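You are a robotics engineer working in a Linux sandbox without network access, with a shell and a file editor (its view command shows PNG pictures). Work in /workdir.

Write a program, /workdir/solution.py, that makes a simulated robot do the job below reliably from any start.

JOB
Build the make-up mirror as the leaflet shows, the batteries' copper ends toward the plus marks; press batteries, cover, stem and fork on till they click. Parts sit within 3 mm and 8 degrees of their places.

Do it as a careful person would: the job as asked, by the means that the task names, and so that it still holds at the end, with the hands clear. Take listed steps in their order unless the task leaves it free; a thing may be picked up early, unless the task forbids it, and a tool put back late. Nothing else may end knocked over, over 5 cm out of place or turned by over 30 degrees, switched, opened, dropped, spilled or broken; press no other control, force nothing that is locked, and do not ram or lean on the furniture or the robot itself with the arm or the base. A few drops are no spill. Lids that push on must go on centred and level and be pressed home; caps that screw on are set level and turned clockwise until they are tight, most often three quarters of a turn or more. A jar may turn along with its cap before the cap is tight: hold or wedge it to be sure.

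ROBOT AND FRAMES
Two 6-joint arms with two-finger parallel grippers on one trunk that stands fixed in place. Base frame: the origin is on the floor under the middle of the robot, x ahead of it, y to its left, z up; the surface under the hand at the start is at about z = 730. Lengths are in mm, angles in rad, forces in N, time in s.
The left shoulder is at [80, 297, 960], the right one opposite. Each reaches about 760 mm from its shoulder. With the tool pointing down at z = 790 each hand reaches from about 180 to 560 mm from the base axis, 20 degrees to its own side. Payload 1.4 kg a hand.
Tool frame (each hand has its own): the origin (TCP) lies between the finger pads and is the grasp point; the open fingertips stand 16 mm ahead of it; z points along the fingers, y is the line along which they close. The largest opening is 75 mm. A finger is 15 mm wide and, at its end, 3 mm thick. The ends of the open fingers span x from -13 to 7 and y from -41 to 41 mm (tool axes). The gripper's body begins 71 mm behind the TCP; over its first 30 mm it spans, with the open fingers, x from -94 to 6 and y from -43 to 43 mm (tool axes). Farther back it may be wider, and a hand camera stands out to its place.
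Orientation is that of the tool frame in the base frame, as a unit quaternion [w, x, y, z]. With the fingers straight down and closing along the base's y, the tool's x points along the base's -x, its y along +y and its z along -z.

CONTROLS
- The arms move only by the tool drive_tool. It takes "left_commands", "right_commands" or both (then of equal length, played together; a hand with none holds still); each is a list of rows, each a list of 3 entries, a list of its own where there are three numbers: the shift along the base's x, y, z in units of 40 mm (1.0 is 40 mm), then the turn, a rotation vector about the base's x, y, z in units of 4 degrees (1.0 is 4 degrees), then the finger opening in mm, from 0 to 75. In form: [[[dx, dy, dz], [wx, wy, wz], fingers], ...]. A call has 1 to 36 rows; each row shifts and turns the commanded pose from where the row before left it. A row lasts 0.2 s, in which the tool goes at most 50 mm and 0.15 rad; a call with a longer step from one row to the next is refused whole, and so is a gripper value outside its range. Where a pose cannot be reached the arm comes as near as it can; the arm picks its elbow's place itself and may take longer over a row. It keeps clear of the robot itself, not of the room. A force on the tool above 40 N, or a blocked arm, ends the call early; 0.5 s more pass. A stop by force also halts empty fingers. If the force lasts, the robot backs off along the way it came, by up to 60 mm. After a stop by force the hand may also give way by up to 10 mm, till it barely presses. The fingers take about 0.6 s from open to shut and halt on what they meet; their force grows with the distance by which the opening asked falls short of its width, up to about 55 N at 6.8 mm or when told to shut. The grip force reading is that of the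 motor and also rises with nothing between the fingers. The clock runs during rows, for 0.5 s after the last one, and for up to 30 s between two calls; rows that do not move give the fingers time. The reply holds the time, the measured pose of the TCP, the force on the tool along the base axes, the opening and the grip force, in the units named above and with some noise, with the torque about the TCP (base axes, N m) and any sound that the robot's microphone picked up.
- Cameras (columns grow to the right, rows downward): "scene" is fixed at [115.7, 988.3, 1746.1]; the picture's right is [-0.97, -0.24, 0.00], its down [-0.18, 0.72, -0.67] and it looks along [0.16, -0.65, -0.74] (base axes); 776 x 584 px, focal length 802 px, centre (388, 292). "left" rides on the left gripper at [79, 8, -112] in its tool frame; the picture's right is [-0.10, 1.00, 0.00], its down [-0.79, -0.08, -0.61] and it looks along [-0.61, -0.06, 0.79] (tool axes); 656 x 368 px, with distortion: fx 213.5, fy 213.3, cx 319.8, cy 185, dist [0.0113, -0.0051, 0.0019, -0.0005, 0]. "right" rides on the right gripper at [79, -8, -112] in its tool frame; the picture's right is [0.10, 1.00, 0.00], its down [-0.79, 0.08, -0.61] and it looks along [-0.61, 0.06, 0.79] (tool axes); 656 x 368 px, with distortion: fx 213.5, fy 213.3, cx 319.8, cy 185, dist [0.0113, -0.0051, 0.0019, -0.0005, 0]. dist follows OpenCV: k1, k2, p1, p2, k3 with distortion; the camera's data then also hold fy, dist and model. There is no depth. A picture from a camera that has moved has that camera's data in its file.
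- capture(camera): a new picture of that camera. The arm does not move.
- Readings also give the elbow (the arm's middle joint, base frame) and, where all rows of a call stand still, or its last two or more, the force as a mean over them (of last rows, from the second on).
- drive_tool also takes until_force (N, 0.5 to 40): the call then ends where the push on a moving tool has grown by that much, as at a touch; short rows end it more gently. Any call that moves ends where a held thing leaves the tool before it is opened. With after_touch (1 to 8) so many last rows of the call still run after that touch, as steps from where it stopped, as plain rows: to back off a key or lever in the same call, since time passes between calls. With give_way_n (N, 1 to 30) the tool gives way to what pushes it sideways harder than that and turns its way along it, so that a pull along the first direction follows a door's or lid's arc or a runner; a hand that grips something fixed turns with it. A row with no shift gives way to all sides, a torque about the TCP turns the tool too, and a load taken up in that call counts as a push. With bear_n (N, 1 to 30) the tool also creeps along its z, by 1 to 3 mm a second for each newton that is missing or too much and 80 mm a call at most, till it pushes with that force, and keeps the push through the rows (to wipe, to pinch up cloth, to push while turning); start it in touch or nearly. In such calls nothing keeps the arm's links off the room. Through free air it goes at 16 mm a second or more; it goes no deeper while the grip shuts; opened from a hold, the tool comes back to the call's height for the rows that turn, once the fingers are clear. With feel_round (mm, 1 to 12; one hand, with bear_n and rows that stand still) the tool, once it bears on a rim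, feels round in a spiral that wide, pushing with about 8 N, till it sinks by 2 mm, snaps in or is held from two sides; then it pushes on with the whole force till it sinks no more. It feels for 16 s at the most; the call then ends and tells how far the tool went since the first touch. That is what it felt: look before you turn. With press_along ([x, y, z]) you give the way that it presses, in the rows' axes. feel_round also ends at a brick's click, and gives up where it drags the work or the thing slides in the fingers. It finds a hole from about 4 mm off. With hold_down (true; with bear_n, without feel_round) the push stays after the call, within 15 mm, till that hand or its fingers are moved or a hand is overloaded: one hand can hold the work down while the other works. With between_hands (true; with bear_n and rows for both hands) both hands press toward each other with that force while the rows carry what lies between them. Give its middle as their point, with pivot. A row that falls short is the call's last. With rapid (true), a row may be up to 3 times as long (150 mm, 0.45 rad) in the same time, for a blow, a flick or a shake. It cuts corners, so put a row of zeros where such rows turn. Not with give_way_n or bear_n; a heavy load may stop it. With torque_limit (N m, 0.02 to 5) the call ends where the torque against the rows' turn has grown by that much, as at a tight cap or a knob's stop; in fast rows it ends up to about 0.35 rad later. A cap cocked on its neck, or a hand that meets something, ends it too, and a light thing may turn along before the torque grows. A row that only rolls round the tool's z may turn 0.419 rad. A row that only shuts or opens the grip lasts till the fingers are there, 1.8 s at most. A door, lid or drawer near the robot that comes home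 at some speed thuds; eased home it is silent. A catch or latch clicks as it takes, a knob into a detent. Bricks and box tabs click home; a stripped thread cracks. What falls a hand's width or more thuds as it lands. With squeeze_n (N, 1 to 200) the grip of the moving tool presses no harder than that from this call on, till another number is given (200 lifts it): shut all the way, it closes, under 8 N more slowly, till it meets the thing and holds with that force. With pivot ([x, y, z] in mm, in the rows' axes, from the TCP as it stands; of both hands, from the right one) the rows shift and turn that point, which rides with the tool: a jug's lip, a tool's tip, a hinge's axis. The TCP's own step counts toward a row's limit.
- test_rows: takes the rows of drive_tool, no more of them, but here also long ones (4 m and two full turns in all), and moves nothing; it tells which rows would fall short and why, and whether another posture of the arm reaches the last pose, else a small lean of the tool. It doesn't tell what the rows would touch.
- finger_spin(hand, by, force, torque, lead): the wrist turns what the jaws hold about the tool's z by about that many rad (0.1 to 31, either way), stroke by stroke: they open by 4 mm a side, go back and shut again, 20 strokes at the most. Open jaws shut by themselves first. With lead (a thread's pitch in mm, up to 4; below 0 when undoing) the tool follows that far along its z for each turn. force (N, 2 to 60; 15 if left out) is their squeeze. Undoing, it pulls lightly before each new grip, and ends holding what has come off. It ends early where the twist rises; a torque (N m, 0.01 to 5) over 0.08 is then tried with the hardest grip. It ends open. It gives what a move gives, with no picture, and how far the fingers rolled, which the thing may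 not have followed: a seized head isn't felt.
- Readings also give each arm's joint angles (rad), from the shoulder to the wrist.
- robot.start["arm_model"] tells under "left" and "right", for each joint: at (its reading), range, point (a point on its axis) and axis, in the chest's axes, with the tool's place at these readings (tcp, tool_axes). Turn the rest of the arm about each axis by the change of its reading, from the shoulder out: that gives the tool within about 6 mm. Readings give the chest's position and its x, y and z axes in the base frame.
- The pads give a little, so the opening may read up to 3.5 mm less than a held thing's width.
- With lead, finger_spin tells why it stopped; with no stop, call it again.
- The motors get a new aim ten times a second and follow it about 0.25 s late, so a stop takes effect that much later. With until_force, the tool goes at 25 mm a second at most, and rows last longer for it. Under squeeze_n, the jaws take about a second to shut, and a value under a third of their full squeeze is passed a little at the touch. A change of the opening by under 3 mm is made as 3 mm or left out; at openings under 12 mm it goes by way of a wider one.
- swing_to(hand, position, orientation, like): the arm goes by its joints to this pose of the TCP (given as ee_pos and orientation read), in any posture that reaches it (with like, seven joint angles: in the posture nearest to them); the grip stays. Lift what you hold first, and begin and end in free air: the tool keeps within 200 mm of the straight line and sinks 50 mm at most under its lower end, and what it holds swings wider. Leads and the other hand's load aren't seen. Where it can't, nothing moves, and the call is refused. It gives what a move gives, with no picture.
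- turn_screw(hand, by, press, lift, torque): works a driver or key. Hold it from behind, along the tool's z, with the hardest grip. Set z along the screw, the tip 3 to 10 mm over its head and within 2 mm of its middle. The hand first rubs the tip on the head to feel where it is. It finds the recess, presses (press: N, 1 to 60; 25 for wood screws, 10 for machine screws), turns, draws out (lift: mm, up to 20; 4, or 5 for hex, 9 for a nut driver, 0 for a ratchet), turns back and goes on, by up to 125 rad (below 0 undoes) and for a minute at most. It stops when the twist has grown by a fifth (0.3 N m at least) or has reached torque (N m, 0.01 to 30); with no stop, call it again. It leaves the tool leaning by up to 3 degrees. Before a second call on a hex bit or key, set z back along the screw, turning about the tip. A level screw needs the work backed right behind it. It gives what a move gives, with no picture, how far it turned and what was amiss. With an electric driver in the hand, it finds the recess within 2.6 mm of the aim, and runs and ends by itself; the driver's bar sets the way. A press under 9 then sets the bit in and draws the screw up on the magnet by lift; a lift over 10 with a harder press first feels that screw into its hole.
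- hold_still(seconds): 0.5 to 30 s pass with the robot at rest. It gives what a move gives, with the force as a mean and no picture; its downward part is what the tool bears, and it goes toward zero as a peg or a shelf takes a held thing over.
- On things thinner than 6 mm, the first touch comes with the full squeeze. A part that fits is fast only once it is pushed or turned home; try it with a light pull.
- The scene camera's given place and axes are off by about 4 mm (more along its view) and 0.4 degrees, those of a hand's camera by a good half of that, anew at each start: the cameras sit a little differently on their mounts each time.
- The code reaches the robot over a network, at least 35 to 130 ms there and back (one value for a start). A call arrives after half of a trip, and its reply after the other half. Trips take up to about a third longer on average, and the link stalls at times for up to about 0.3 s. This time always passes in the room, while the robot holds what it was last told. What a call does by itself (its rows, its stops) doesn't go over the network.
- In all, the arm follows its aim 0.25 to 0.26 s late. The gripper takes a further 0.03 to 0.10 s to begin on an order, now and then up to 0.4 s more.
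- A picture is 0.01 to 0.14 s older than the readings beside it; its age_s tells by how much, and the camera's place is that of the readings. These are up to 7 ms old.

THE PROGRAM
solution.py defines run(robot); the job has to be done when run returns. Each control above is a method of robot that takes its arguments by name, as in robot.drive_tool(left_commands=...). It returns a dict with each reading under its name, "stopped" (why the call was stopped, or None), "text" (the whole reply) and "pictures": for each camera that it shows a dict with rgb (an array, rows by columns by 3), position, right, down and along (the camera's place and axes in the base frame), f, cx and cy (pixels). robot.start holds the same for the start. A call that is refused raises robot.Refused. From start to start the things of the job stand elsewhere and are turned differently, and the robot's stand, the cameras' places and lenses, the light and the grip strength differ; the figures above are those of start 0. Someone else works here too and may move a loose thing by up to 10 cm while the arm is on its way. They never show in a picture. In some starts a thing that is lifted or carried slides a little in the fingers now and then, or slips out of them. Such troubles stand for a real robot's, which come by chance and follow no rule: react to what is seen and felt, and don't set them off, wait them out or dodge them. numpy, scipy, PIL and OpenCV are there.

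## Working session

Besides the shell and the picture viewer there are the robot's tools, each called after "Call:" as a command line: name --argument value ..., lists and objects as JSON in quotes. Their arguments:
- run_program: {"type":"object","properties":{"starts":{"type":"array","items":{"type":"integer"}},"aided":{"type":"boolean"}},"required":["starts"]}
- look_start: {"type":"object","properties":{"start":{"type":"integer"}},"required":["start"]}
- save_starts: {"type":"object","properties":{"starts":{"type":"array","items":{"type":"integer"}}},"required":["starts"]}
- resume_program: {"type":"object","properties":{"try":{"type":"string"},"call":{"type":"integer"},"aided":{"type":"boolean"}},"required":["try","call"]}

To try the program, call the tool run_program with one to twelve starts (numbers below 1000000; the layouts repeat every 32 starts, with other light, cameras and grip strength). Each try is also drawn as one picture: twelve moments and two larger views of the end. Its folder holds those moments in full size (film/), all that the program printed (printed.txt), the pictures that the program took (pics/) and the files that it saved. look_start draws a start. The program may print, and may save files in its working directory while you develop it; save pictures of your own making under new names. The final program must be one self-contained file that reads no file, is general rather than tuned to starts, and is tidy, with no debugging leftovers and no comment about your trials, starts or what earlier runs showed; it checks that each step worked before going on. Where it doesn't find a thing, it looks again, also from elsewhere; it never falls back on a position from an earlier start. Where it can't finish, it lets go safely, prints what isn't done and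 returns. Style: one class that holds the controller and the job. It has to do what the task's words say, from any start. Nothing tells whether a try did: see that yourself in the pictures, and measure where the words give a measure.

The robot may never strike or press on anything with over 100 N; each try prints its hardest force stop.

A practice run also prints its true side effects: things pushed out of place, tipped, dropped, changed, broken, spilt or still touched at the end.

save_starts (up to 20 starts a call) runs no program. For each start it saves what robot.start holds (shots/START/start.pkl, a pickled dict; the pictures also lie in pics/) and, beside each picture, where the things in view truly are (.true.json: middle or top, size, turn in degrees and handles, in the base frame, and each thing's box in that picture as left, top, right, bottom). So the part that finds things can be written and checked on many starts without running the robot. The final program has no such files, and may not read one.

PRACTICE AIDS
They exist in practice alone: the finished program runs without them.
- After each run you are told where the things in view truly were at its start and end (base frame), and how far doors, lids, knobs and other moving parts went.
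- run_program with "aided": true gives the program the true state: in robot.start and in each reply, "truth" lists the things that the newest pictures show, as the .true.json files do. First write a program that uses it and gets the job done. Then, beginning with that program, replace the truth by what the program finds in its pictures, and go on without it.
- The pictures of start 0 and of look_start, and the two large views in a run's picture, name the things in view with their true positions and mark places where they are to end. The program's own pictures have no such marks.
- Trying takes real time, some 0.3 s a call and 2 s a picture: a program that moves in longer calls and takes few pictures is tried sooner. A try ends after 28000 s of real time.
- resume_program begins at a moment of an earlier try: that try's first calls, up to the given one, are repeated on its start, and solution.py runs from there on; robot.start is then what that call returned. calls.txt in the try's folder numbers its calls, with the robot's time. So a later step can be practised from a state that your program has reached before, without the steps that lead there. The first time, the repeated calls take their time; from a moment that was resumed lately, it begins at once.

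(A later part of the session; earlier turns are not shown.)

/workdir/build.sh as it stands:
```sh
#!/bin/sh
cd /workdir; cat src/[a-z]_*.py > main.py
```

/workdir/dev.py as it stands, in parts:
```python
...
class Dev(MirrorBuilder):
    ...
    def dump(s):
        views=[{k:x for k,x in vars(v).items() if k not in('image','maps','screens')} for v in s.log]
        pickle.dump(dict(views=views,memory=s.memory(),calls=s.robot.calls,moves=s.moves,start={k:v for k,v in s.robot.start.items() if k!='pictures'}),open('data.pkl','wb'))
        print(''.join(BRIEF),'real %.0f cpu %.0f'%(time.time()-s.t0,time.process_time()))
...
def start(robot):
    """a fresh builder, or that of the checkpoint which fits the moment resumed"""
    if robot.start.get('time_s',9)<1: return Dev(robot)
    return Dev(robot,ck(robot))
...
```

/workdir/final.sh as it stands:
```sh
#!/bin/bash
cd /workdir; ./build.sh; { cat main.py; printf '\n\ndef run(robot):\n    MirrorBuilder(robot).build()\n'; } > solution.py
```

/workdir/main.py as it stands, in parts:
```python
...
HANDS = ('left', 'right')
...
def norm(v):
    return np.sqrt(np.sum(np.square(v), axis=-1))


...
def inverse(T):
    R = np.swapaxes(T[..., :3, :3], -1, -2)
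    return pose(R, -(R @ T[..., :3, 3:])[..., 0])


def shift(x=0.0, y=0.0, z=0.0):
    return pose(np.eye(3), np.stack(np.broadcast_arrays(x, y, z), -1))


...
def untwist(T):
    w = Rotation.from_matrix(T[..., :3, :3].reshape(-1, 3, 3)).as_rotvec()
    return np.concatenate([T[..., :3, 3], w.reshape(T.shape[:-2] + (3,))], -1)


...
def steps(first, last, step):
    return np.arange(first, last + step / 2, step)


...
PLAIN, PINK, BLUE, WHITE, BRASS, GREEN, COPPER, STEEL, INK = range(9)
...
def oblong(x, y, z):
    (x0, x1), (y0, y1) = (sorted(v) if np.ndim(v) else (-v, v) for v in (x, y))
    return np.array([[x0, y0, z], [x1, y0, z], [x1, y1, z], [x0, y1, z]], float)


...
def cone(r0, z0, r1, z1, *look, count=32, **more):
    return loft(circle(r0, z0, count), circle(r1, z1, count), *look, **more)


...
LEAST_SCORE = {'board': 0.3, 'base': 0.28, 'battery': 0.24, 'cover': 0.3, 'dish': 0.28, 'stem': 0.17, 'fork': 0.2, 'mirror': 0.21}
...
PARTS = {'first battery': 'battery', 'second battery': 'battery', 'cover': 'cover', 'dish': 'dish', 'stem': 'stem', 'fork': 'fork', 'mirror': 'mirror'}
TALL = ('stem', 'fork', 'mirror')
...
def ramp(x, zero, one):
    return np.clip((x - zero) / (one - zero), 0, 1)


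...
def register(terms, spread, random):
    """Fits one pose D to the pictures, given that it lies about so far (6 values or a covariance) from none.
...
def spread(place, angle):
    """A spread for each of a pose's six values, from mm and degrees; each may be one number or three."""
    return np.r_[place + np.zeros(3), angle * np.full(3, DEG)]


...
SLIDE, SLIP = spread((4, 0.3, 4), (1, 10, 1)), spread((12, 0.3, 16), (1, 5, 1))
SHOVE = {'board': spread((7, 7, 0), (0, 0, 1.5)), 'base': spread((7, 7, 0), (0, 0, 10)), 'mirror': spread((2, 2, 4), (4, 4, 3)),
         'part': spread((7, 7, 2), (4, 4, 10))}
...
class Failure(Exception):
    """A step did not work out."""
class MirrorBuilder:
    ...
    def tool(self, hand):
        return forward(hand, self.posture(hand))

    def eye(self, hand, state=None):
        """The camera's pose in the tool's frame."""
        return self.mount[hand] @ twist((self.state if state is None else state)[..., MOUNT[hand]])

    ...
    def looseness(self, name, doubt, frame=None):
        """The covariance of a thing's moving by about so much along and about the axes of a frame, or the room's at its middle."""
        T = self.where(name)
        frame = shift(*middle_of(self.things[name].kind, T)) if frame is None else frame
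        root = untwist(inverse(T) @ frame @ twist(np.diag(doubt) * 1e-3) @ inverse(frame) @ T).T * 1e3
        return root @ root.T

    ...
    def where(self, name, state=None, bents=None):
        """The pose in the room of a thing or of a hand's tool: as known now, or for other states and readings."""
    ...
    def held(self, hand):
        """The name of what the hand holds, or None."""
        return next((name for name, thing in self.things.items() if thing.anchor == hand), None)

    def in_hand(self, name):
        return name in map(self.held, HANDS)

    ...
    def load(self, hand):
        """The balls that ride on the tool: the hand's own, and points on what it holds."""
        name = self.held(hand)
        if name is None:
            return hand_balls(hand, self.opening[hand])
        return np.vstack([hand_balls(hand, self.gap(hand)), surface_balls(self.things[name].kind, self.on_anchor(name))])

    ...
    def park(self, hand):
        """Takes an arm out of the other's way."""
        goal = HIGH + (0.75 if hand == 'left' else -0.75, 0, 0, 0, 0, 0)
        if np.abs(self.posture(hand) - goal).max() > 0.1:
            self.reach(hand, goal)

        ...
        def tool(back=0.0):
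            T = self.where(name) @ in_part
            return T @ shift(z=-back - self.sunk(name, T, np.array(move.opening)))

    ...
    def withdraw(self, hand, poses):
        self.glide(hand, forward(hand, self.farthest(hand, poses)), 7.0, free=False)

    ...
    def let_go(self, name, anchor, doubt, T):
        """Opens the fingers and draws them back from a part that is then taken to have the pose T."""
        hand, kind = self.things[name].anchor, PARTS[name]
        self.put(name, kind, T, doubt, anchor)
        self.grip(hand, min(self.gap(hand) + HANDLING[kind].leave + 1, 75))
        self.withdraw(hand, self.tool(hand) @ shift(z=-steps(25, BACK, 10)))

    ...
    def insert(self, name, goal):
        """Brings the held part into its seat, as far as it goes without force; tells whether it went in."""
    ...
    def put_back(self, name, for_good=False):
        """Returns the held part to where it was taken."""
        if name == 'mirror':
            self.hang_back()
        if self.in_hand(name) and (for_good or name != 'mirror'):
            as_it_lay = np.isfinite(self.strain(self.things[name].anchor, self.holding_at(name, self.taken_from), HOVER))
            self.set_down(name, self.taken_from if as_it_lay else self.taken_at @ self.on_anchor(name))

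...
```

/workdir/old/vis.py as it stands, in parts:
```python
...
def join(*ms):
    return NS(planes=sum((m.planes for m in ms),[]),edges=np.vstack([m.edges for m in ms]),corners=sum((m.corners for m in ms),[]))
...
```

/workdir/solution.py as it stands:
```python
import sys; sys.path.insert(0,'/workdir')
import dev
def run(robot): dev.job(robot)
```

Call:
run_program --starts '[226,227,228,229,231,232,251,252]' --aided true

```text
start 226: the program ran to its end; ended at 550 s after 243 calls; force stops 0; side effects: none; picture: runs/074_start226/film.png
truly, at the start (base frame, mm): earring dish middle [262.0, -217.0, 752.0], turned 79.0 degrees; round mirror middle [445.0, -153.0, 799.0], turned -89.0 degrees; battery middle [209.0, 253.0, 747.0], turned 17.0 degrees; battery middle [468.0, 133.0, 747.0], turned 41.0 degrees; battery cover middle [260.0, 339.0, 752.0], turned -176.0 degrees; mirror stem middle [385.0, -148.0, 754.0], turned 68.0 degrees; mirror fork middle [487.0, 315.0, 749.0], turned -15.0 degrees; mirror base middle [375.0, 70.0, 758.0], turned -89.0 degrees; blue work board middle [355.0, 70.0, 766.0], turned -89.0 degrees
truly, at the end (base frame, mm): earring dish middle [376.0, 6.0, 774.0], turned -16.0 degrees; round mirror middle [375.0, 71.0, 934.0], turned -88.0 degrees; battery cover middle [374.0, 134.0, 774.0], turned 91.0 degrees; mirror stem middle [375.0, 70.0, 812.0], turned 92.0 degrees; mirror fork middle [375.0, 70.0, 896.0], turned 92.0 degrees
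+Pfirs +Pseco +Pcove +dish +Pstem -+Pfork +mirr dish  real 1596 cpu 47

start 227: the program ran to its end; ended at 703 s after 313 calls; force stops 0; side effects: none; picture: runs/074_start227/film.png
truly, at the start (base frame, mm): earring dish middle [280.0, -259.0, 752.0], turned -34.0 degrees; round mirror middle [502.0, -166.0, 799.0], turned -84.0 degrees; battery middle [502.0, 151.0, 747.0], turned 95.0 degrees; battery middle [302.0, 363.0, 747.0], turned -108.0 degrees; battery cover middle [260.0, 94.0, 752.0], turned -179.0 degrees; mirror stem middle [247.0, -143.0, 749.0], turned -137.0 degrees; mirror fork middle [479.0, 261.0, 751.0], turned 139.0 degrees; mirror base middle [412.0, 51.0, 758.0], turned -84.0 degrees; blue work board middle [392.0, 48.0, 766.0], turned -84.0 degrees; make-up mirror leaflet middle [750.0, 100.0, 863.0], turned -69.0 degrees
truly, at the end (base frame, mm): earring dish middle [419.0, -14.0, 774.0], turned 93.0 degrees; round mirror middle [413.0, 51.0, 934.0], turned -84.0 degrees; mirror stem middle [412.0, 51.0, 812.0], turned -174.0 degrees; mirror fork middle [412.0, 51.0, 896.0], turned 96.0 degrees
[50 first battery slipped out of the fingers]+Pfirs +Pseco +Pcove [139 dish slipped out of the fingers]+dish [178 stem slipped out of the fingers]~+Pstem +Pfork +mirr dish  real 2001 cpu 70

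start 228: the program ran to its end; ended at 627 s after 287 calls; force stops 0; side effects: none; picture: runs/074_start228/film.png
truly, at the start (base frame, mm): earring dish middle [427.0, -185.0, 752.0], turned -70.0 degrees; round mirror middle [560.0, -115.0, 799.0], turned -87.0 degrees; battery middle [323.0, 345.0, 747.0], turned -179.0 degrees; battery middle [336.0, 183.0, 747.0], turned -20.0 degrees; battery cover middle [466.0, 365.0, 752.0], turned -179.0 degrees; mirror stem middle [514.0, -111.0, 754.0], turned -19.0 degrees; mirror fork middle [591.0, 392.0, 751.0], turned -58.0 degrees; mirror base middle [485.0, 107.0, 758.0], turned -87.0 degrees; blue work board middle [465.0, 106.0, 766.0], turned -87.0 degrees
truly, at the end (base frame, mm): earring dish middle [488.0, 43.0, 774.0], turned -108.0 degrees; round mirror middle [485.0, 108.0, 934.0], turned -88.0 degrees; battery cover middle [482.0, 171.0, 774.0], turned 92.0 degrees; mirror stem middle [485.0, 107.0, 812.0], turned 93.0 degrees; mirror fork middle [485.0, 107.0, 896.0], turned 93.0 degrees
+Pfirs [69 second battery was missed by the fingers]+Pseco +Pcove +dish ~+Pstem ~+Pfork +mirr dish  real 1826 cpu 69

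start 229: the program ran to its end; ended at 562 s after 274 calls; force stops 0; side effects: none; picture: runs/074_start229/film.png
truly, at the start (base frame, mm): earring dish middle [390.0, -326.0, 752.0], turned 154.0 degrees; round mirror middle [564.0, -251.0, 799.0], turned -87.0 degrees; battery middle [511.0, 131.0, 747.0], turned -168.0 degrees; battery middle [587.0, 32.0, 747.0], turned -66.0 degrees; battery cover middle [347.0, 9.0, 752.0], turned 113.0 degrees; mirror stem middle [352.0, -177.0, 754.0], turned 7.0 degrees; mirror fork middle [543.0, 244.0, 750.0], turned 99.0 degrees; mirror base middle [489.0, -29.0, 758.0], turned -87.0 degrees; blue work board middle [469.0, -30.0, 766.0], turned -87.0 degrees
truly, at the end (base frame, mm): earring dish middle [492.0, -94.0, 774.0], turned -163.0 degrees; round mirror middle [489.0, -29.0, 934.0], turned -88.0 degrees; battery cover middle [487.0, 35.0, 774.0], turned 93.0 degrees; mirror stem middle [489.0, -29.0, 812.0], turned -178.0 degrees; mirror fork middle [489.0, -29.0, 896.0], turned 92.0 degrees
+Pfirs ~+Pseco +Pcove +dish +Pstem ~+Pfork +mirr dish  real 1693 cpu 65

start 231: the program ran to its end; ended at 628 s after 277 calls; force stops 0; side effects: none; picture: runs/074_start231/film.png
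truly, at the start (base frame, mm): earring dish middle [471.0, -295.0, 752.0], turned 22.0 degrees; round mirror middle [567.0, -257.0, 799.0], turned -84.0 degrees; battery middle [529.0, 173.0, 747.0], turned 61.0 degrees; battery middle [561.0, 27.0, 747.0], turned 67.0 degrees; battery cover middle [265.0, 192.0, 749.0], turned -4.0 degrees; mirror stem middle [431.0, -235.0, 754.0], turned -5.0 degrees; mirror fork middle [323.0, 68.0, 749.0], turned -5.0 degrees; mirror base middle [477.0, -40.0, 758.0], turned -84.0 degrees; blue work board middle [457.0, -42.0, 766.0], turned -84.0 degrees
truly, at the end (base frame, mm): earring dish middle [484.0, -103.0, 774.0], turned 115.0 degrees; round mirror middle [477.0, -39.0, 934.0], turned -84.0 degrees; battery cover middle [470.0, 24.0, 774.0], turned 96.0 degrees; mirror stem middle [477.0, -40.0, 812.0], turned -83.0 degrees; mirror fork middle [477.0, -40.0, 896.0], turned 96.0 degrees
~+Pfirs +Pseco ~+Pcove +dish +Pstem +Pfork +mirr dish  real 1858 cpu 52

start 232: the program ran to its end; ended at 702 s after 319 calls; force stops 0; side effects: none; picture: runs/074_start232/film.png
truly, at the start (base frame, mm): earring dish middle [295.0, -201.0, 749.0], turned -69.0 degrees; round mirror middle [533.0, -116.0, 799.0], turned -84.0 degrees; battery middle [555.0, 184.0, 747.0], turned -17.0 degrees; battery middle [262.0, 145.0, 737.0], turned -88.0 degrees; battery cover middle [321.0, 200.0, 752.0], turned -84.0 degrees; mirror stem middle [690.0, -31.0, 744.0], turned 34.0 degrees; mirror fork middle [387.0, 284.0, 751.0], turned -65.0 degrees; mirror base middle [446.0, 101.0, 758.0], turned -84.0 degrees; blue work board middle [426.0, 99.0, 766.0], turned -84.0 degrees
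truly, at the end (base frame, mm): earring dish middle [453.0, 38.0, 774.0], turned 26.0 degrees; round mirror middle [446.0, 101.0, 934.0], turned -85.0 degrees; battery cover middle [440.0, 165.0, 774.0], turned -85.0 degrees; mirror stem middle [446.0, 102.0, 812.0], turned 7.0 degrees; mirror fork middle [446.0, 102.0, 896.0], turned 95.0 degrees
+Pfirs ~+Pseco +Pcove +dish [166 stem was missed by the fingers]~+Pstem ~+Pfork +mirr dish  real 1970 cpu 94

start 251: the program ran to its end; ended at 646 s after 303 calls; force stops 0; side effects: none; picture: runs/074_start251/film.png
truly, at the start (base frame, mm): earring dish middle [194.0, -254.0, 749.0], turned 62.0 degrees; round mirror middle [441.0, -227.0, 799.0], turned -92.0 degrees; battery middle [235.0, 94.0, 747.0], turned 136.0 degrees; battery middle [249.0, 41.0, 747.0], turned 19.0 degrees; battery cover middle [214.0, 193.0, 749.0], turned -96.0 degrees; mirror stem middle [393.0, -211.0, 754.0], turned 171.0 degrees; mirror fork middle [544.0, 267.0, 747.0], turned 87.0 degrees; mirror base middle [386.0, 0.0, 758.0], turned -92.0 degrees; blue work board middle [366.0, 1.0, 766.0], turned -92.0 degrees; make-up mirror leaflet middle [704.0, -80.0, 863.0], turned -108.0 degrees
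truly, at the end (base frame, mm): earring dish middle [384.0, -65.0, 774.0], turned -155.0 degrees; round mirror middle [386.0, 0.0, 934.0], turned -92.0 degrees; battery cover middle [389.0, 64.0, 774.0], turned 88.0 degrees; mirror stem middle [386.0, 0.0, 812.0], turned -93.0 degrees; mirror fork middle [386.0, 0.0, 896.0], turned 88.0 degrees
+Pfirs +Pseco ~+Pcove +dish -+Pstem ~-+Pfork +mirr dish  real 1949 cpu 64

start 252: the program ran to its end; ended at 583 s after 267 calls; force stops 0; side effects: none; picture: runs/074_start252/film.png
truly, at the start (base frame, mm): earring dish middle [332.0, -274.0, 752.0], turned -122.0 degrees; round mirror middle [527.0, -179.0, 799.0], turned -90.0 degrees; battery middle [578.0, 119.0, 747.0], turned 84.0 degrees; battery middle [359.0, 252.0, 747.0], turned -117.0 degrees; battery cover middle [273.0, 72.0, 748.0], turned 180.0 degrees; mirror stem middle [404.0, -149.0, 754.0], turned -138.0 degrees; mirror fork middle [503.0, 363.0, 749.0], turned -124.0 degrees; mirror base middle [460.0, 45.0, 758.0], turned -90.0 degrees; blue work board middle [440.0, 45.0, 766.0], turned -90.0 degrees; make-up mirror leaflet middle [762.0, 114.0, 863.0], turned -77.0 degrees
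truly, at the end (base frame, mm): earring dish middle [461.0, -19.0, 774.0], turned -13.0 degrees; round mirror middle [460.0, 46.0, 934.0], turned -89.0 degrees; battery cover middle [460.0, 110.0, 774.0], turned -90.0 degrees; mirror stem middle [461.0, 46.0, 812.0], turned -178.0 degrees; mirror fork middle [461.0, 46.0, 896.0], turned 91.0 degrees
+Pfirs +Pseco +Pcove +dish +Pstem ~+Pfork +mirr dish  real 1743 cpu 55
```

```bash
cd /workdir && ./final.sh && cat src/a_geo.py && wc solution.py && awk '{ if (length($0)>m) m=length($0); if (length($0)>140) n++ } END {print m, n}' solution.py && python - <<'EOF'
import re,ast,collections
s=open('/workdir/solution.py').read();t=ast.parse(s)
words=collections.Counter(re.findall(r'[A-Za-z_]\w*',s))
names=[n.name for n in ast.walk(t) if isinstance(n,(ast.FunctionDef,ast.ClassDef))]+[x.id for n in t.body if isinstance(n,ast.Assign) for tt in n.targets for x in ast.walk(tt) if isinstance(x,ast.Name)]
print('unused',[n for n in names if words[n]<2]);print('classes',[n.name for n in ast.walk(t) if isinstance(n,ast.ClassDef)])
for f in ast.walk(t):
    if isinstance(f,ast.FunctionDef):
        st={x.id for x in ast.walk(f) if isinstance(x,ast.Name) and isinstance(x.ctx,ast.Store)}|{a.arg for a in f.args.args};ld={x.id for x in ast.walk(f) if isinstance(x,ast.Name) and isinstance(x.ctx,ast.Load)}
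        if st-ld-{'_','self'}: print(f.name,st-ld-{'_','self'})
print(re.findall(r'.*(?:open\(|pickle|truth\'|print\().*',s))
EOF
```

```text
"""Builds the make-up mirror with two arms, guided by the cameras on the hands.

Lengths are in mm and angles in rad. A pose is a 4 x 4 matrix; most helpers also take stacks of them.
"""
from contextlib import suppress
from itertools import islice
from types import SimpleNamespace as Record

import cv2
import numpy as np
from scipy.spatial.transform import Rotation

PI = np.pi
DEG = PI / 180
HANDS = ('left', 'right')
TABLE = 730.0
BOARD = 740.0
TABLE_EDGE = -204.0  # along the board's y
MAP = 950  # how far maps of the room extend


# ---------------------------------------------------------------- poses

def unit(v):
    return v / np.maximum(norm(v)[..., None], 1e-9)


def norm(v):
    return np.sqrt(np.sum(np.square(v), axis=-1))


def pose(R, p):
    R, p = np.asarray(R, float), np.asarray(p, float)
    T = np.zeros(np.broadcast_shapes(R.shape[:-2], p.shape[:-1]) + (4, 4))
    T[..., :3, :3], T[..., :3, 3], T[..., 3, 3] = R, p, 1
    return T


def inverse(T):
    R = np.swapaxes(T[..., :3, :3], -1, -2)
    return pose(R, -(R @ T[..., :3, 3:])[..., 0])


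def shift(x=0.0, y=0.0, z=0.0):
    return pose(np.eye(3), np.stack(np.broadcast_arrays(x, y, z), -1))


def turn(axis, angle):
    """A turn about the x (0), y (1) or z (2) axis."""
    T = shift(np.zeros(np.shape(angle)))
    i, j = (axis + 1) % 3, (axis + 2) % 3
    T[..., i, i] = T[..., j, j] = np.cos(angle)
    T[..., j, i] = np.sin(angle)
    T[..., i, j] = -np.sin(angle)
    return T


def twist(d):
    """The pose for [shift, rotation vector]."""
    d = np.asarray(d, float)
    R = Rotation.from_rotvec(d[..., 3:].reshape(-1, 3)).as_matrix()
    return pose(R.reshape(d.shape[:-1] + (3, 3)), d[..., :3])


def untwist(T):
    w = Rotation.from_matrix(T[..., :3, :3].reshape(-1, 3, 3)).as_rotvec()
    return np.concatenate([T[..., :3, 3], w.reshape(T.shape[:-2] + (3,))], -1)


def carry(T, points):
    """Points (n x 3) moved by a pose or by each of a stack of poses."""
    return points @ np.swapaxes(T[..., :3, :3], -1, -2) + T[..., None, :3, 3]


def grid(*axes):
    """All combinations of the given values, one flat array for each axis."""
    return [a.ravel() for a in np.meshgrid(*axes, indexing='ij')]


def steps(first, last, step):
    return np.arange(first, last + step / 2, step)


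def in_batches(function, rows):
    """The function's values for many rows, worked out a few at a time to spare memory."""
    return np.concatenate([function(batch) for batch in np.array_split(rows, 1 + len(rows) // 1500)])


# ---------------------------------------------------------------- arms
# Joints: swing, shoulder, elbow, wrist pitch, wrist yaw, wrist roll; the same for both arms.

SHOULDER = {'left': (60.0, 300.0, 960.0), 'right': (60.0, -300.0, 960.0)}
LOWEST = np.array([-2.4, -1.2, 0.52, -1.44, -1.33, -1.96])
HIGHEST = np.array([2.4, 1.9, 2.85, 1.44, 1.33, 1.96])
SLACK = np.array([0.1, 0.1, 0.1, 0.08, 0.15, 0.09])
STIFFNESS = np.array([80e3, 80e3, 80e3, 10e3, 10e3, 10e3])
FRICTION = np.array([0.32, 0.29, 0.2, 0.52, 0.6, 0.62]) * DEG
LOAD_FRICTION = np.array([0, 0.097, 0.095, 0.27, 0.6, 0]) * DEG / 1000
GIVE = np.array([0.06, 0.038, 0.022, 0.21, 0.15, 0]) * DEG / 1000
PLAY = np.array([0.19, 0.09, 0.11, 0.145, 0.19, 0.065]) * DEG
PLAY_TORQUE = np.array([400, 600, 600, 170, 220, 60])
MOST_WARP = 0.15
WEIGHTS = ((1, (0, 0, 132), 14.4), (2, (120, 0, 55), 9.6), (3, (20, 0, -60), 4.6), (4, (0, 0, -30), 3.9), (6, (-40, 0, -85), 7.8))
HIGH = np.array([0, -0.2, 1.75, 1.2, 0, 0])
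JOINT_AXES = (2, 1, 1, 1, 0, 2)
TOOL = shift(-44, 0, -166.3) @ turn(1, PI)


def other_hand(hand):
    return HANDS[hand == 'left']


def joints_from_reading(hand, angles):
    a = np.array(angles, float)[[0, 1, 3, 4, 5, 6]]
    side = 1 if hand == 'left' else -1
    return np.array([-side * a[0], a[1], a[2], a[3], side * (a[4] - PI / 2), side * a[5]])


def links(hand, q):
    """The frames of the six links and of the tool."""
    offsets = (SHOULDER[hand], (20, 0, 0), (0, 0, 264), (245, 0, 60), (0, 0, -74), (0, 0, 0))
    zeros = (0, 0, PI / 2, PI / 2, 0, 0)
    frames, T = [], np.eye(4)
    for k in range(6):
        T = T @ shift(*offsets[k]) @ turn(JOINT_AXES[k], q[..., k] - zeros[k])
        frames.append(T)
    return frames + [T @ TOOL]


def forward(hand, q):
    return links(hand, q)[-1]


def backward(hand, T):
    """The joint angles for a tool pose; a pose beyond reach gives an elbow angle out of range."""
    W = T @ inverse(TOOL)
    x, y, z = np.moveaxis(W[..., :3, 3] - SHOULDER[hand], -1, 0)
    swing = np.arctan2(y, x)
    Q = turn(2, -swing) @ W
    pitch = np.arctan2(Q[..., 0, 2], Q[..., 2, 2])
    out, up = np.hypot(x, y) - 20 + 74 * np.sin(pitch), z + 74 * np.cos(pitch)
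    upper, fore, crook = 264, np.hypot(245, 60), np.arctan2(60, 245)
    bend = np.arccos(np.clip((out ** 2 + up ** 2 - upper ** 2 - fore ** 2) / (2 * upper * fore), -1, 1))
    lean = np.arctan2(out, up) - np.arctan2(fore * np.sin(bend), upper + fore * np.cos(bend))
    return np.stack([swing, lean, bend + crook, pitch - lean - bend - crook + PI,
                     -np.arcsin(np.clip(Q[..., 1, 2], -1, 1)), np.arctan2(Q[..., 1, 0], Q[..., 1, 1])], -1)


def leeway(q):
    """How far the nearest joint is from its limit; negative beyond it."""
    return np.minimum(q - LOWEST, HIGHEST - q).min(-1)


def within_range(q):
    """The posture next to q that the motors can take. Shoulder and wrist make up for an elbow that can't be so straight."""
    unbent = np.maximum(LOWEST[2] - SLACK[2] - q[..., 2:3], 0)
    return np.clip(q - unbent * (0, 0.49, 0, 0.51, 0, 0), LOWEST - SLACK, HIGHEST + SLACK)


def warp(hand, q, foot):
    """The change of the joints that goes with a small twist of the arm's foot; that of a stretched arm is limited."""
    at = shift(*SHOULDER[hand])
    by = (backward(hand, at @ twist(foot / 1000) @ inverse(at) @ forward(hand, q)) - q) * 1000
    return by * MOST_WARP / np.maximum(np.abs(by).max(-1, keepdims=True), MOST_WARP)


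def flex(torques):
    """How far the motors run ahead of their joints under these torques."""
    return GIVE * torques + PLAY * np.tanh(torques / PLAY_TORQUE)


def jacobian(hand, q, point):
    """How a point that rides with the tool shifts and turns with each joint (6 x 6)."""
    frames = links(hand, q)
    axes = np.array([frames[k][:3, JOINT_AXES[k]] for k in range(6)])
    return np.vstack([np.cross(axes, point - np.array([f[:3, 3] for f in frames[:6]])).T, axes.T])


def burden(hand, q):
    """The torque of the arm's own weight on each joint."""
    frames = links(hand, q)
    weights = [(k, carry(frames[k], np.array([at]))[0], np.array([0, 0, -load])) for k, at, load in WEIGHTS]
    return np.array([sum(np.cross(at - frames[j][:3, 3], force) @ frames[j][:3, JOINT_AXES[j]] for k, at, force in weights if k >= j)
                     for j in range(6)])


def hand_balls(hand, gap):
    """Balls [x, y, z, radius] in the tool's frame that stand for the hand; those of the fingers have no radius."""
    z = np.r_[steps(-4, 16, 4), steps(-60, -10, 10)]
    slanted = np.interp(z, [-45, -42, -35, -20, 0, 16], [-94, -75, -55, -34, -14, -3])
    outline = np.vstack([np.c_[7 + 0 * z, z], np.c_[slanted, z], np.c_[(7 + slanted) / 2, z],
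                         [[-27, -13], [-41, -25], [-55, -35], [-80, -43], [-94, -45]]])
    thick = np.interp(outline[:, 1], [-50, -40, -20, 0, 16], [26, 21, 12, 5, 2.5])
    balls = [np.c_[outline[:, 0], s * (gap / 2 + t), outline[:, 1], 0 * thick] for s in (-1, 1) for t in (0 * thick, thick)]
    x, y = grid(steps(-86, -2, 14), steps(-35, 35, 14))
    balls.append(np.c_[x, y, 0 * x - 74, 0 * x + 10])
    side = 8 if hand == 'left' else -8
    balls.append([[-44, 0, z, 31] for z in (-100, -125, -150, -175)] + [[-80, 0, -95, 18], [87, side, -121, 18]]
                 + [[x, side * x / 87, -121, 9] for x in (-5, 10, 25, 40, 55, 70)])
    return np.vstack(balls)


ARM_BALLS = {1: np.array([[0, 0, 0, 66]] + [[0, 0, z, 48] for z in (60, 130, 200, 264)], float),
             2: np.array([[35, 0, 55, 52]] + [[x, 0, 60, 42] for x in (90, 130, 170, 210, 245)], float),
             3: np.array([[0, 0, -35, 38], [0, 0, -74, 38], [45, 0, -74, 35], [70, 0, -74, 38]], float)}


def arm_balls(hand, q, on_tool):
    """Centres and radii of the balls of an arm in the postures q, with those that ride on its tool."""
    frames = links(hand, q)
    groups = [(frames[k], b) for k, b in ARM_BALLS.items()] + [(frames[-1], on_tool)]
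    return np.concatenate([carry(T, b[:, :3]) for T, b in groups], -2), np.concatenate([b[:, 3] for _, b in groups])

  2062  14689 114247 solution.py
159 23
unused ['__init__']
classes ['Failure', 'MirrorBuilder']
["            print('Giving up: %s.' % trouble)", "            print('Not fitted: %s.' % ', '.join(name for name in PARTS if name not in self.done))"]
```

```bash
cd /workdir && ./ed <<'EOF'
@@ src/h_job.py
<<<<
    def build(self):
        try:
====
    def clear_away(self, hand):
        """Empties a hand and takes it out of the way. What can't be put back is let go just over what lies under it."""
        name = self.held(hand)
        if name:
            with suppress(Failure):
                self.put_back(name, for_good=True)
        if self.held(hand):
            self.withdraw(hand, shift(z=-steps(0, 400, 5)) @ self.tool(hand))
            self.let_go(name, 'board', spread(9, 9), self.where(name))
        self.park(hand)

    def build(self):
        """Fits the parts in the leaflet's order. The dish only lies in its ring, so it is checked once more at the end."""
        try:
>>>>
<<<<
                if self.held(hand):
                    self.put_back(self.held(hand), for_good=True)
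                self.park(hand)
====
                self.clear_away(hand)
>>>>
EOF
awk 'length($0)>140 {print FILENAME": "$0}' src/*.py; cat s_back.py
```

```text
src/b_shapes.py:     return [box(x, y, (low, high - 1.5), material, 'hs', 1.5), loft(oblong(x, y, high - 1.5), oblong(x - 1.4, y - 1.4, high), material, 'h', 1.5)]
src/b_shapes.py:         return np.vstack([circle(22, z)[8 * k:8 * k + 8] + (83 * sx, 33 * sy, 0) for k, (sx, sy) in enumerate([(1, 1), (-1, 1), (-1, -1), (1, -1)])])
src/b_shapes.py:         pieces += [placed(shift(-42, 37 * s), outline(cross, INK, step=1.5)), placed(shift(-86, 37 * s), outline(oblong(5, 1.2, 22), INK, step=1.5)),
src/b_shapes.py:     'fittings': joined(box((-236, -224), (84, 96), (0, 12)), *[box((x - 3, x + 3), (y - 10.5, y + 10.5), (0, 12)) for x in (-232, -198) for y in (-55, -105)]),
src/b_shapes.py:     'battery': joined(*[placed(turn(1, PI / 2), piece) for piece in (cone(7, -25, 7, 10, GREEN, count=24), cone(7, 10, 7, 24, COPPER, 'hs', count=24))]),
src/b_shapes.py:     'stem': joined(cone(15, 0, 15, 18, BRASS), cone(15, 18, 9, 26, BRASS, 'hs'), cone(9, 26, 9, 78, BRASS, 's'), cone(9, 78, 13, 82, BRASS, 'ls'),
src/b_shapes.py: PARTS = {'first battery': 'battery', 'second battery': 'battery', 'cover': 'cover', 'dish': 'dish', 'stem': 'stem', 'fork': 'fork', 'mirror': 'mirror'}
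src/b_shapes.py:                  pinches(shift(0, aside) @ quarter @ turn(0, lean * DEG) @ DOWN, 50, steps(-60, 60, 10), 10, 0.5 + 0.2 * np.abs(aside), False)]
src/b_shapes.py:         holds = [pinches(shift(z=16) @ T @ DOWN, width, steps(-48, 48, 8), 8, cost) for T, width, cost in ((np.eye(4), 55, 0), (quarter, 67, 2.0))]
src/b_shapes.py:                  pinches(shift(np.array([-38, 38]), 0, 23) @ turn(0, PI / 2), 8, np.r_[steps(-45, 45, 15), steps(135, 225, 15)], 8, 1.0, False)]
src/b_shapes.py:         holds = [pinches(T, 14, (0,), 16 - lap / 2, (aside / 60) ** 2 + (T[:, 0, 3] / 35) ** 2 + (34 - lap) / 20) for lap, T in frames.items()]
src/c_vision.py:             BRASS: ramp(warm, 0.02, 0.08) * (0.25 + 0.75 * ramp(yellow, 0.03, 0.14)), GREEN: ramp(green, 0.05, 0.11) * ramp(warm, 0.1, 0.03),
src/c_vision.py:         places += [(likeness, place @ rest) for likeness, place in likely_places(views, solids, period, board, points, allowed, count, name)]
src/c_vision.py:         fits.append(fit_thing(best_views(views, name, middle_of(kind, T), 4), name, kind, T, np.r_[4, 4, 2.5, np.array([5, 5, 6]) * DEG], random))
src/c_vision.py:     sheet, before = [oblong(210, (-96, -76), 0)], [oblong(240, (-120, -98), 0), oblong((-240, -215), (-98, -76), 0), oblong((215, 240), (-98, -76), 0)]
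src/d_motion.py: ARM_ROOT = np.diag(np.r_[3, 4, 2, np.array([0.25, 0.4, 0.1, 2.2, 0.4, 0.5, 2.8, 1.6, 2.8]) * DEG, 1.7, 1.7, 2.2, [0.2 * DEG] * 3, STRAY_SPREAD])
src/d_motion.py:                               way[-1] + by[0, :, None] * (HIGH - way[-1]) * (0, 1, 1, 0, 0, 0) + 0.4 * by[2, :, None] * self.random.normal(size=(40, 6))])
src/d_motion.py:             self.reply = self.robot.swing_to(hand=hand, position=self.reply[hand + '_ee_pos'], orientation=self.reply[hand + '_orientation'],
src/e_look.py:             moved = self.looseness(name, SLIDE, self.tool(anchor)) if anchor in HANDS else self.looseness(name, SHOVE.get(name, SHOVE['part']))
src/f_plan.py:         costs = costs + (kind == 'mirror') * np.maximum(np.abs(yaw) - 3, 0) ** 2 / 4 + 0.1 * shy + 0.15 * np.maximum(depths + back - 11, 0) ** 2
src/f_plan.py:         awkward = 1.5 * ramp((tools @ self.eye(hand))[..., 2, 2], -0.5, 0) if seated else 8 * norm(untwist(inverse(places[0]) @ places)[:, 3:])
src/f_plan.py:             moves[-1].cost += DETOUR + min(self.picks(h, name, spot, ends[h]).holds['cost'].min(initial=30.0) for h in HANDS if len(ends[h]))
src/g_hand.py:         self.put(name, kind, self.tool(hand) @ twist(off) @ inverse(self.hold['pose']), spread((1, 0.4, 1), (1.5, 2.5, 1.5)), hand, self.tool(hand))
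import sys; sys.path.insert(0,'/workdir')
import dev
def run(robot):
    s=dev.start(robot);s.survey=lambda:None
    def first(v): s.put_back('mirror');s.say('put back',s.things['mirror'].anchor)
    s.take_stock=first;s.build();s.dump()
```

```bash
cd /workdir && cp main.py /tmp/before.py && python - <<'EOF'
import glob,re
for f in sorted(glob.glob('src/[a-z]_*.py')):
    out=[]
    for l in open(f).read().split('\n'):
        if len(l)>140:
            stack=[];c=[];q=False
            for i,ch in enumerate(l):
                if ch=="'": q=not q
                if q: continue
                if ch in '([{': stack.append(i)
                elif ch in ')]}':
                    if stack: stack.pop()
                    else: break
                elif ch==' ' and 45<i<=140 and (l[i-1]==',' or l[i+1:i+5] in('for ','else')):
                    ind=stack[-1]+1 if stack else len(l)-len(l.lstrip())
                    cont=out and out[-1].rstrip().endswith(',')
                    if (stack or cont) and ind+len(l)-i-1<=140: c.append((len(stack),abs(i-95),i,ind))
            if c:
                _,_,i,ind=min(c);out+= [l[:i],' '*ind+l[i+1:]];print('\n'.join(out[-2:]));continue
            print('LEFT',l)
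        out.append(l)
    open(f,'w').write('\n'.join(out))
EOF
./build.sh; python -c "
import ast
print(ast.dump(ast.parse(open('/tmp/before.py').read()))==ast.dump(ast.parse(open('main.py').read())))"
```

```text
    return [box(x, y, (low, high - 1.5), material, 'hs', 1.5),
            loft(oblong(x, y, high - 1.5), oblong(x - 1.4, y - 1.4, high), material, 'h', 1.5)]
        return np.vstack([circle(22, z)[8 * k:8 * k + 8] + (83 * sx, 33 * sy, 0) for k,
                          (sx, sy) in enumerate([(1, 1), (-1, 1), (-1, -1), (1, -1)])])
        pieces += [placed(shift(-42, 37 * s), outline(cross, INK, step=1.5)),
                   placed(shift(-86, 37 * s), outline(oblong(5, 1.2, 22), INK, step=1.5)),
    'fittings': joined(box((-236, -224), (84, 96), (0, 12)),
                       *[box((x - 3, x + 3), (y - 10.5, y + 10.5), (0, 12)) for x in (-232, -198) for y in (-55, -105)]),
    'battery': joined(*[placed(turn(1, PI / 2), piece)
                        for piece in (cone(7, -25, 7, 10, GREEN, count=24), cone(7, 10, 7, 24, COPPER, 'hs', count=24))]),
    'stem': joined(cone(15, 0, 15, 18, BRASS), cone(15, 18, 9, 26, BRASS, 'hs'),
                   cone(9, 26, 9, 78, BRASS, 's'), cone(9, 78, 13, 82, BRASS, 'ls'),
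PARTS = {'first battery': 'battery', 'second battery': 'battery', 'cover': 'cover', 'dish': 'dish',
         'stem': 'stem', 'fork': 'fork', 'mirror': 'mirror'}
                 pinches(shift(0, aside) @ quarter @ turn(0, lean * DEG) @ DOWN, 50, steps(-60, 60, 10),
                         10, 0.5 + 0.2 * np.abs(aside), False)]
        holds = [pinches(shift(z=16) @ T @ DOWN, width, steps(-48, 48, 8), 8, cost) for T, width,
                 cost in ((np.eye(4), 55, 0), (quarter, 67, 2.0))]
                 pinches(shift(np.array([-38, 38]), 0, 23) @ turn(0, PI / 2), 8,
                         np.r_[steps(-45, 45, 15), steps(135, 225, 15)], 8, 1.0, False)]
        holds = [pinches(T, 14, (0,), 16 - lap / 2, (aside / 60) ** 2 + (T[:, 0, 3] / 35) ** 2 + (34 - lap) / 20)
                 for lap, T in frames.items()]
            BRASS: ramp(warm, 0.02, 0.08) * (0.25 + 0.75 * ramp(yellow, 0.03, 0.14)),
            GREEN: ramp(green, 0.05, 0.11) * ramp(warm, 0.1, 0.03),
        places += [(likeness, place @ rest) for likeness,
                   place in likely_places(views, solids, period, board, points, allowed, count, name)]
        fits.append(fit_thing(best_views(views, name, middle_of(kind, T), 4), name, kind, T,
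                              np.r_[4, 4, 2.5, np.array([5, 5, 6]) * DEG], random))
    sheet, before = [oblong(210, (-96, -76), 0)], [oblong(240, (-120, -98), 0),
                                                   oblong((-240, -215), (-98, -76), 0), oblong((215, 240), (-98, -76), 0)]
ARM_ROOT = np.diag(np.r_[3, 4, 2, np.array([0.25, 0.4, 0.1, 2.2, 0.4, 0.5, 2.8, 1.6, 2.8]) * DEG,
                         1.7, 1.7, 2.2, [0.2 * DEG] * 3, STRAY_SPREAD])
                              way[-1] + by[0, :, None] * (HIGH - way[-1]) * (0, 1, 1, 0, 0,
                                                                             0) + 0.4 * by[2, :, None] * self.random.normal(size=(40, 6))])
            self.reply = self.robot.swing_to(hand=hand, position=self.reply[hand + '_ee_pos'],
                                             orientation=self.reply[hand + '_orientation'],
            moved = self.looseness(name, SLIDE, self.tool(anchor)) if anchor in HANDS else self.looseness(name,
                                                                                                          SHOVE.get(name, SHOVE['part']))
        costs = costs + (kind == 'mirror') * np.maximum(np.abs(yaw) - 3,
                                                        0) ** 2 / 4 + 0.1 * shy + 0.15 * np.maximum(depths + back - 11, 0) ** 2
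        awkward = 1.5 * ramp((tools @ self.eye(hand))[..., 2, 2], -0.5,
                             0) if seated else 8 * norm(untwist(inverse(places[0]) @ places)[:, 3:])
            moves[-1].cost += DETOUR + min(self.picks(h, name, spot, ends[h]).holds['cost'].min(initial=30.0)
                                           for h in HANDS if len(ends[h]))
        self.put(name, kind, self.tool(hand) @ twist(off) @ inverse(self.hold['pose']),
                 spread((1, 0.4, 1), (1.5, 2.5, 1.5)), hand, self.tool(hand))
True
```

```bash
cd /workdir && export OMP_NUM_THREADS=1 OPENBLAS_NUM_THREADS=1 && python t73.py mirror new 073_start220 072 > /tmp/a.txt; python t73.py cover new 073_start220 >> /tmp/a.txt; ./ed <<'EOF'
@@ src/b_shapes.py
<<<<
 for k,
                          (sx, sy) in enumerate
====

                          for k, (sx, sy) in enumerate
>>>>
<<<<
 for T, width,
                 cost in ((np
====

                 for T, width, cost in ((np
>>>>
<<<<
cone(15, 18, 9, 26, BRASS, 'hs'),
                   cone(9, 26, 9, 78, BRASS, 's'), cone(9, 78, 13, 82, BRASS, 'ls'),
                   cone(13,
====
cone(15, 18, 9, 26, BRASS, 'hs'), cone(9, 26, 9, 78, BRASS, 's'),
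                   cone(9, 78, 13, 82, BRASS, 'ls'), cone(13,
>>>>
@@ src/c_vision.py
<<<<
 for likeness,
                   place in likely
====

                   for likeness, place in likely
>>>>
<<<<
    sheet, before = [oblong(210, (-96, -76), 0)], [oblong(240, (-120, -98), 0),
                                                   oblong((-240
====
    sheet = [oblong(210, (-96, -76), 0)]
    before = [oblong(240, (-120, -98), 0), oblong((-240
>>>>
@@ src/d_motion.py
<<<<
(0, 1, 1, 0, 0,
                                                                             0) + 0.4
====
(0, 1, 1, 0, 0, 0)
                              + 0.4
>>>>
<<<<
'_orientation'],
                                             like=
====
'_orientation'], like=
>>>>
@@ src/e_look.py
[[[[         if name not in self.done and (name != 'board' ... if fit.score < LEAST_SCORE[kind]:
        if name not in self.done and (name != 'board' or fit.score < 1.35 * LEAST_SCORE[kind]):
            moved = self.looseness(name, SLIDE, self.tool(anchor)) if held else self.looseness(name, SHOVE.get(name, SHOVE['part']))
            wider = register(terms, cover + own @ moved @ own.T, self.random)
            fit, upset = (wider, moved) if wider.merit > fit.merit + (3 if name in PARTS else 7) else (fit, upset)
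        if held and name in TALL and fit.score < 2 * LEAST_SCORE[kind]:
            moved = self.looseness(name, SLIP, self.tool(anchor))
            wider = register(terms, cover + own @ moved @ own.T, self.random)
            fit, upset = (wider, moved) if wider.merit > fit.merit + 2 else (fit, upset)
        
]]]]
<<<<
        kind, anchor = self.things[name].kind, self.things[name].anchor
====
        kind, anchor, held = self.things[name].kind, self.things[name].anchor, self.in_hand(name)
>>>>
@@ src/f_plan.py
<<<<
np.maximum(np.abs(yaw) - 3,
                                                        0) ** 2 / 4 + 0.1 * shy
====
np.maximum(np.abs(yaw) - 3, 0) ** 2 / 4
        costs += 0.1 * shy
>>>>
<<<<
        awkward = 1.5 * ramp((tools @ self.eye(hand))[..., 2, 2], -0.5,
                             0) if seated else 8 * norm(untwist(inverse(places[0]) @ places)[:, 3:])
====
        if seated:
            awkward = 1.5 * ramp((tools @ self.eye(hand))[..., 2, 2], -0.5, 0)
        else:
            awkward = 8 * norm(untwist(inverse(places[0]) @ places)[:, 3:])
>>>>
EOF
grep -n "def learn" -A28 main.py; grep -n " $" main.py | head
```

```text
1298:    def learn(self, view, name):
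1299-        """Fits a thing in a view and corrects all that is known by it. Tells whether it is there; None if it is hidden."""
1300-        kind, anchor, held = self.things[name].kind, self.things[name].anchor, self.in_hand(name)
1301-        states = self.state + np.vstack([np.zeros(len(self.state)), 1e-4 * np.eye(len(self.state))])
1302-        M = inverse(self.camera(view, states)) @ self.where(name, states, view.bents)
1303-        H = untwist(inverse(M[0]) @ M[1:]).T / 1e-4
1304-        own = H[:, PLACE[name]]
1305-        cover = H @ self.doubt @ H.T + np.diag(BLUR.get(name, spread(0.2, 0.25)) ** 2)
1306-        terms = [(view, name, SHAPES[kind], M[0], np.eye(4))]
1307-        fit, upset = register(terms, cover, self.random), np.zeros((6, 6))
1308-        if fit.support < 25:
1309-            return None
1310-        if fit.score < 1.35 * LEAST_SCORE[kind]:
1311-            wider = register(terms, 4 * cover, self.random)
1312-            fit = wider if wider.merit > fit.merit + 2 else fit
1313-        if name not in self.done and (name != 'board' or fit.score < 1.35 * LEAST_SCORE[kind]):
1314-            moved = self.looseness(name, SLIDE, self.tool(anchor)) if held else self.looseness(name, SHOVE.get(name, SHOVE['part']))
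1315-            wider = register(terms, cover + own @ moved @ own.T, self.random)
1316-            fit, upset = (wider, moved) if wider.merit > fit.merit + (3 if name in PARTS else 7) else (fit, upset)
1317-        if held and name in TALL and fit.score < 2 * LEAST_SCORE[kind]:
1318-            moved = self.looseness(name, SLIP, self.tool(anchor))
1319-            wider = register(terms, cover + own @ moved @ own.T, self.random)
1320-            fit, upset = (wider, moved) if wider.merit > fit.merit + 2 else (fit, upset)
1321-        
1322-        if fit.score < LEAST_SCORE[kind]:
1323-            return False
1324-        cover += own @ upset @ own.T
1325-        self.doubt[PLACE[name], PLACE[name]] += upset
1326-        gain = self.doubt @ H.T @ np.linalg.inv(cover)
1321:        
```

```bash
cd /workdir && export OMP_NUM_THREADS=1 OPENBLAS_NUM_THREADS=1 && sed -i '/^ \+$/d' src/e_look.py && ./build.sh && (python t73.py mirror new 073_start220 072; python t73.py cover new 073_start220) | diff - /tmp/a.txt && echo same; awk 'length($0)>140' main.py; python - <<'EOF'
import pickle,glob
from main import *
for f in sorted(glob.glob('runs/074_start226/ck_*'),key=lambda f:int(f.split('_')[-1][:-4])):
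    d=pickle.load(open(f,'rb'));print(d['n'],[n for n,t in d['things'].items() if t.anchor in HANDS],end='; ')
EOF
cat > s_quit.py <<'EOF'
import sys; sys.path.insert(0,'/workdir')
import dev
def run(robot):
    s=dev.start(robot)
    def no(*a,**k): raise dev.Failure('test')
    s.survey=no;s.put_back=no;s.build();s.dump()
EOF
cp s_quit.py solution.py; echo "074_start226/ck_*.pkl" > resume.txt
```

```text
same
40 []; 49 ['first battery']; 62 []; 70 ['second battery']; 83 []; 91 ['cover']; 105 []; 114 ['dish']; 125 []; 130 []; 138 ['stem']; 159 []; 169 ['fork']; 192 []; 205 []; 219 ['mirror']; 233 []; 238 []; 
```

Call:
resume_program --try "074_start226" --call 91 --aided true

```text
start 226: the program crashed; ended at 208 s after 4 calls; force stops 0; side effects: none; picture: runs/075_start226/film.png
truly, at the start (base frame, mm): earring dish middle [262.0, -217.0, 752.0], turned 79.0 degrees; round mirror middle [445.0, -153.0, 799.0], turned -89.0 degrees; battery middle [209.0, 253.0, 747.0], turned 17.0 degrees; battery middle [468.0, 133.0, 747.0], turned 41.0 degrees; battery cover middle [260.0, 339.0, 752.0], turned -176.0 degrees; mirror stem middle [385.0, -148.0, 754.0], turned 68.0 degrees; mirror fork middle [487.0, 315.0, 749.0], turned -15.0 degrees; mirror base middle [375.0, 70.0, 758.0], turned -89.0 degrees; blue work board middle [355.0, 70.0, 766.0], turned -89.0 degrees
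truly, at the end (base frame, mm): earring dish middle [262.0, -217.0, 752.0], turned 79.0 degrees; round mirror middle [445.0, -153.0, 799.0], turned -89.0 degrees; battery middle [361.0, 134.0, 773.0], turned -89.0 degrees; battery middle [387.0, 135.0, 773.0], turned -89.0 degrees; battery cover middle [259.0, 338.0, 752.0], turned -176.0 degrees; mirror stem middle [385.0, -148.0, 754.0], turned 68.0 degrees; mirror fork middle [487.0, 315.0, 749.0], turned -15.0 degrees
Giving up: test.
Not fitted: cover, dish, stem, fork, mirror.
Traceback (most recent call last):
  File "solution.py", line 6, in run
    s.survey=no;s.put_back=no;s.build();s.dump()
                                        ~~~~~~^^
  File "/workdir/dev.py", line 102, in dump
    pickle.dump(dict(views=views,memory=s.memory(),calls=s.robot.calls,moves=s.moves,start={k:v for k,v in s.robot.start.items() if k!='pictures'}),open('data.pkl','wb'))
    ~~~~~~~~~~~^^^^^^^^^^^^^^^^^^^^^^^^^^^^^^^^^^^^^^^^^^^^^^^^^^^^^^^^^^^^^^^^^^^^^^^^^^^^^^^^^^^^^^^^^^^^^^^^^^^^^^^^^^^^^^^^^^^^^^^^^^^^^^^^^^^^^^^^^^^^^^^^^^^^^^^^^^^
AttributeError: Can't get local object 'run.<locals>.no'
```

```bash
cd /workdir && ./final.sh && cp solution.py old/solution_076.py && python -c "import solution" && tail -5 solution.py
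```

```text
            print('Not fitted: %s.' % ', '.join(name for name in PARTS if name not in self.done))


def run(robot):
    MirrorBuilder(robot).build()
```

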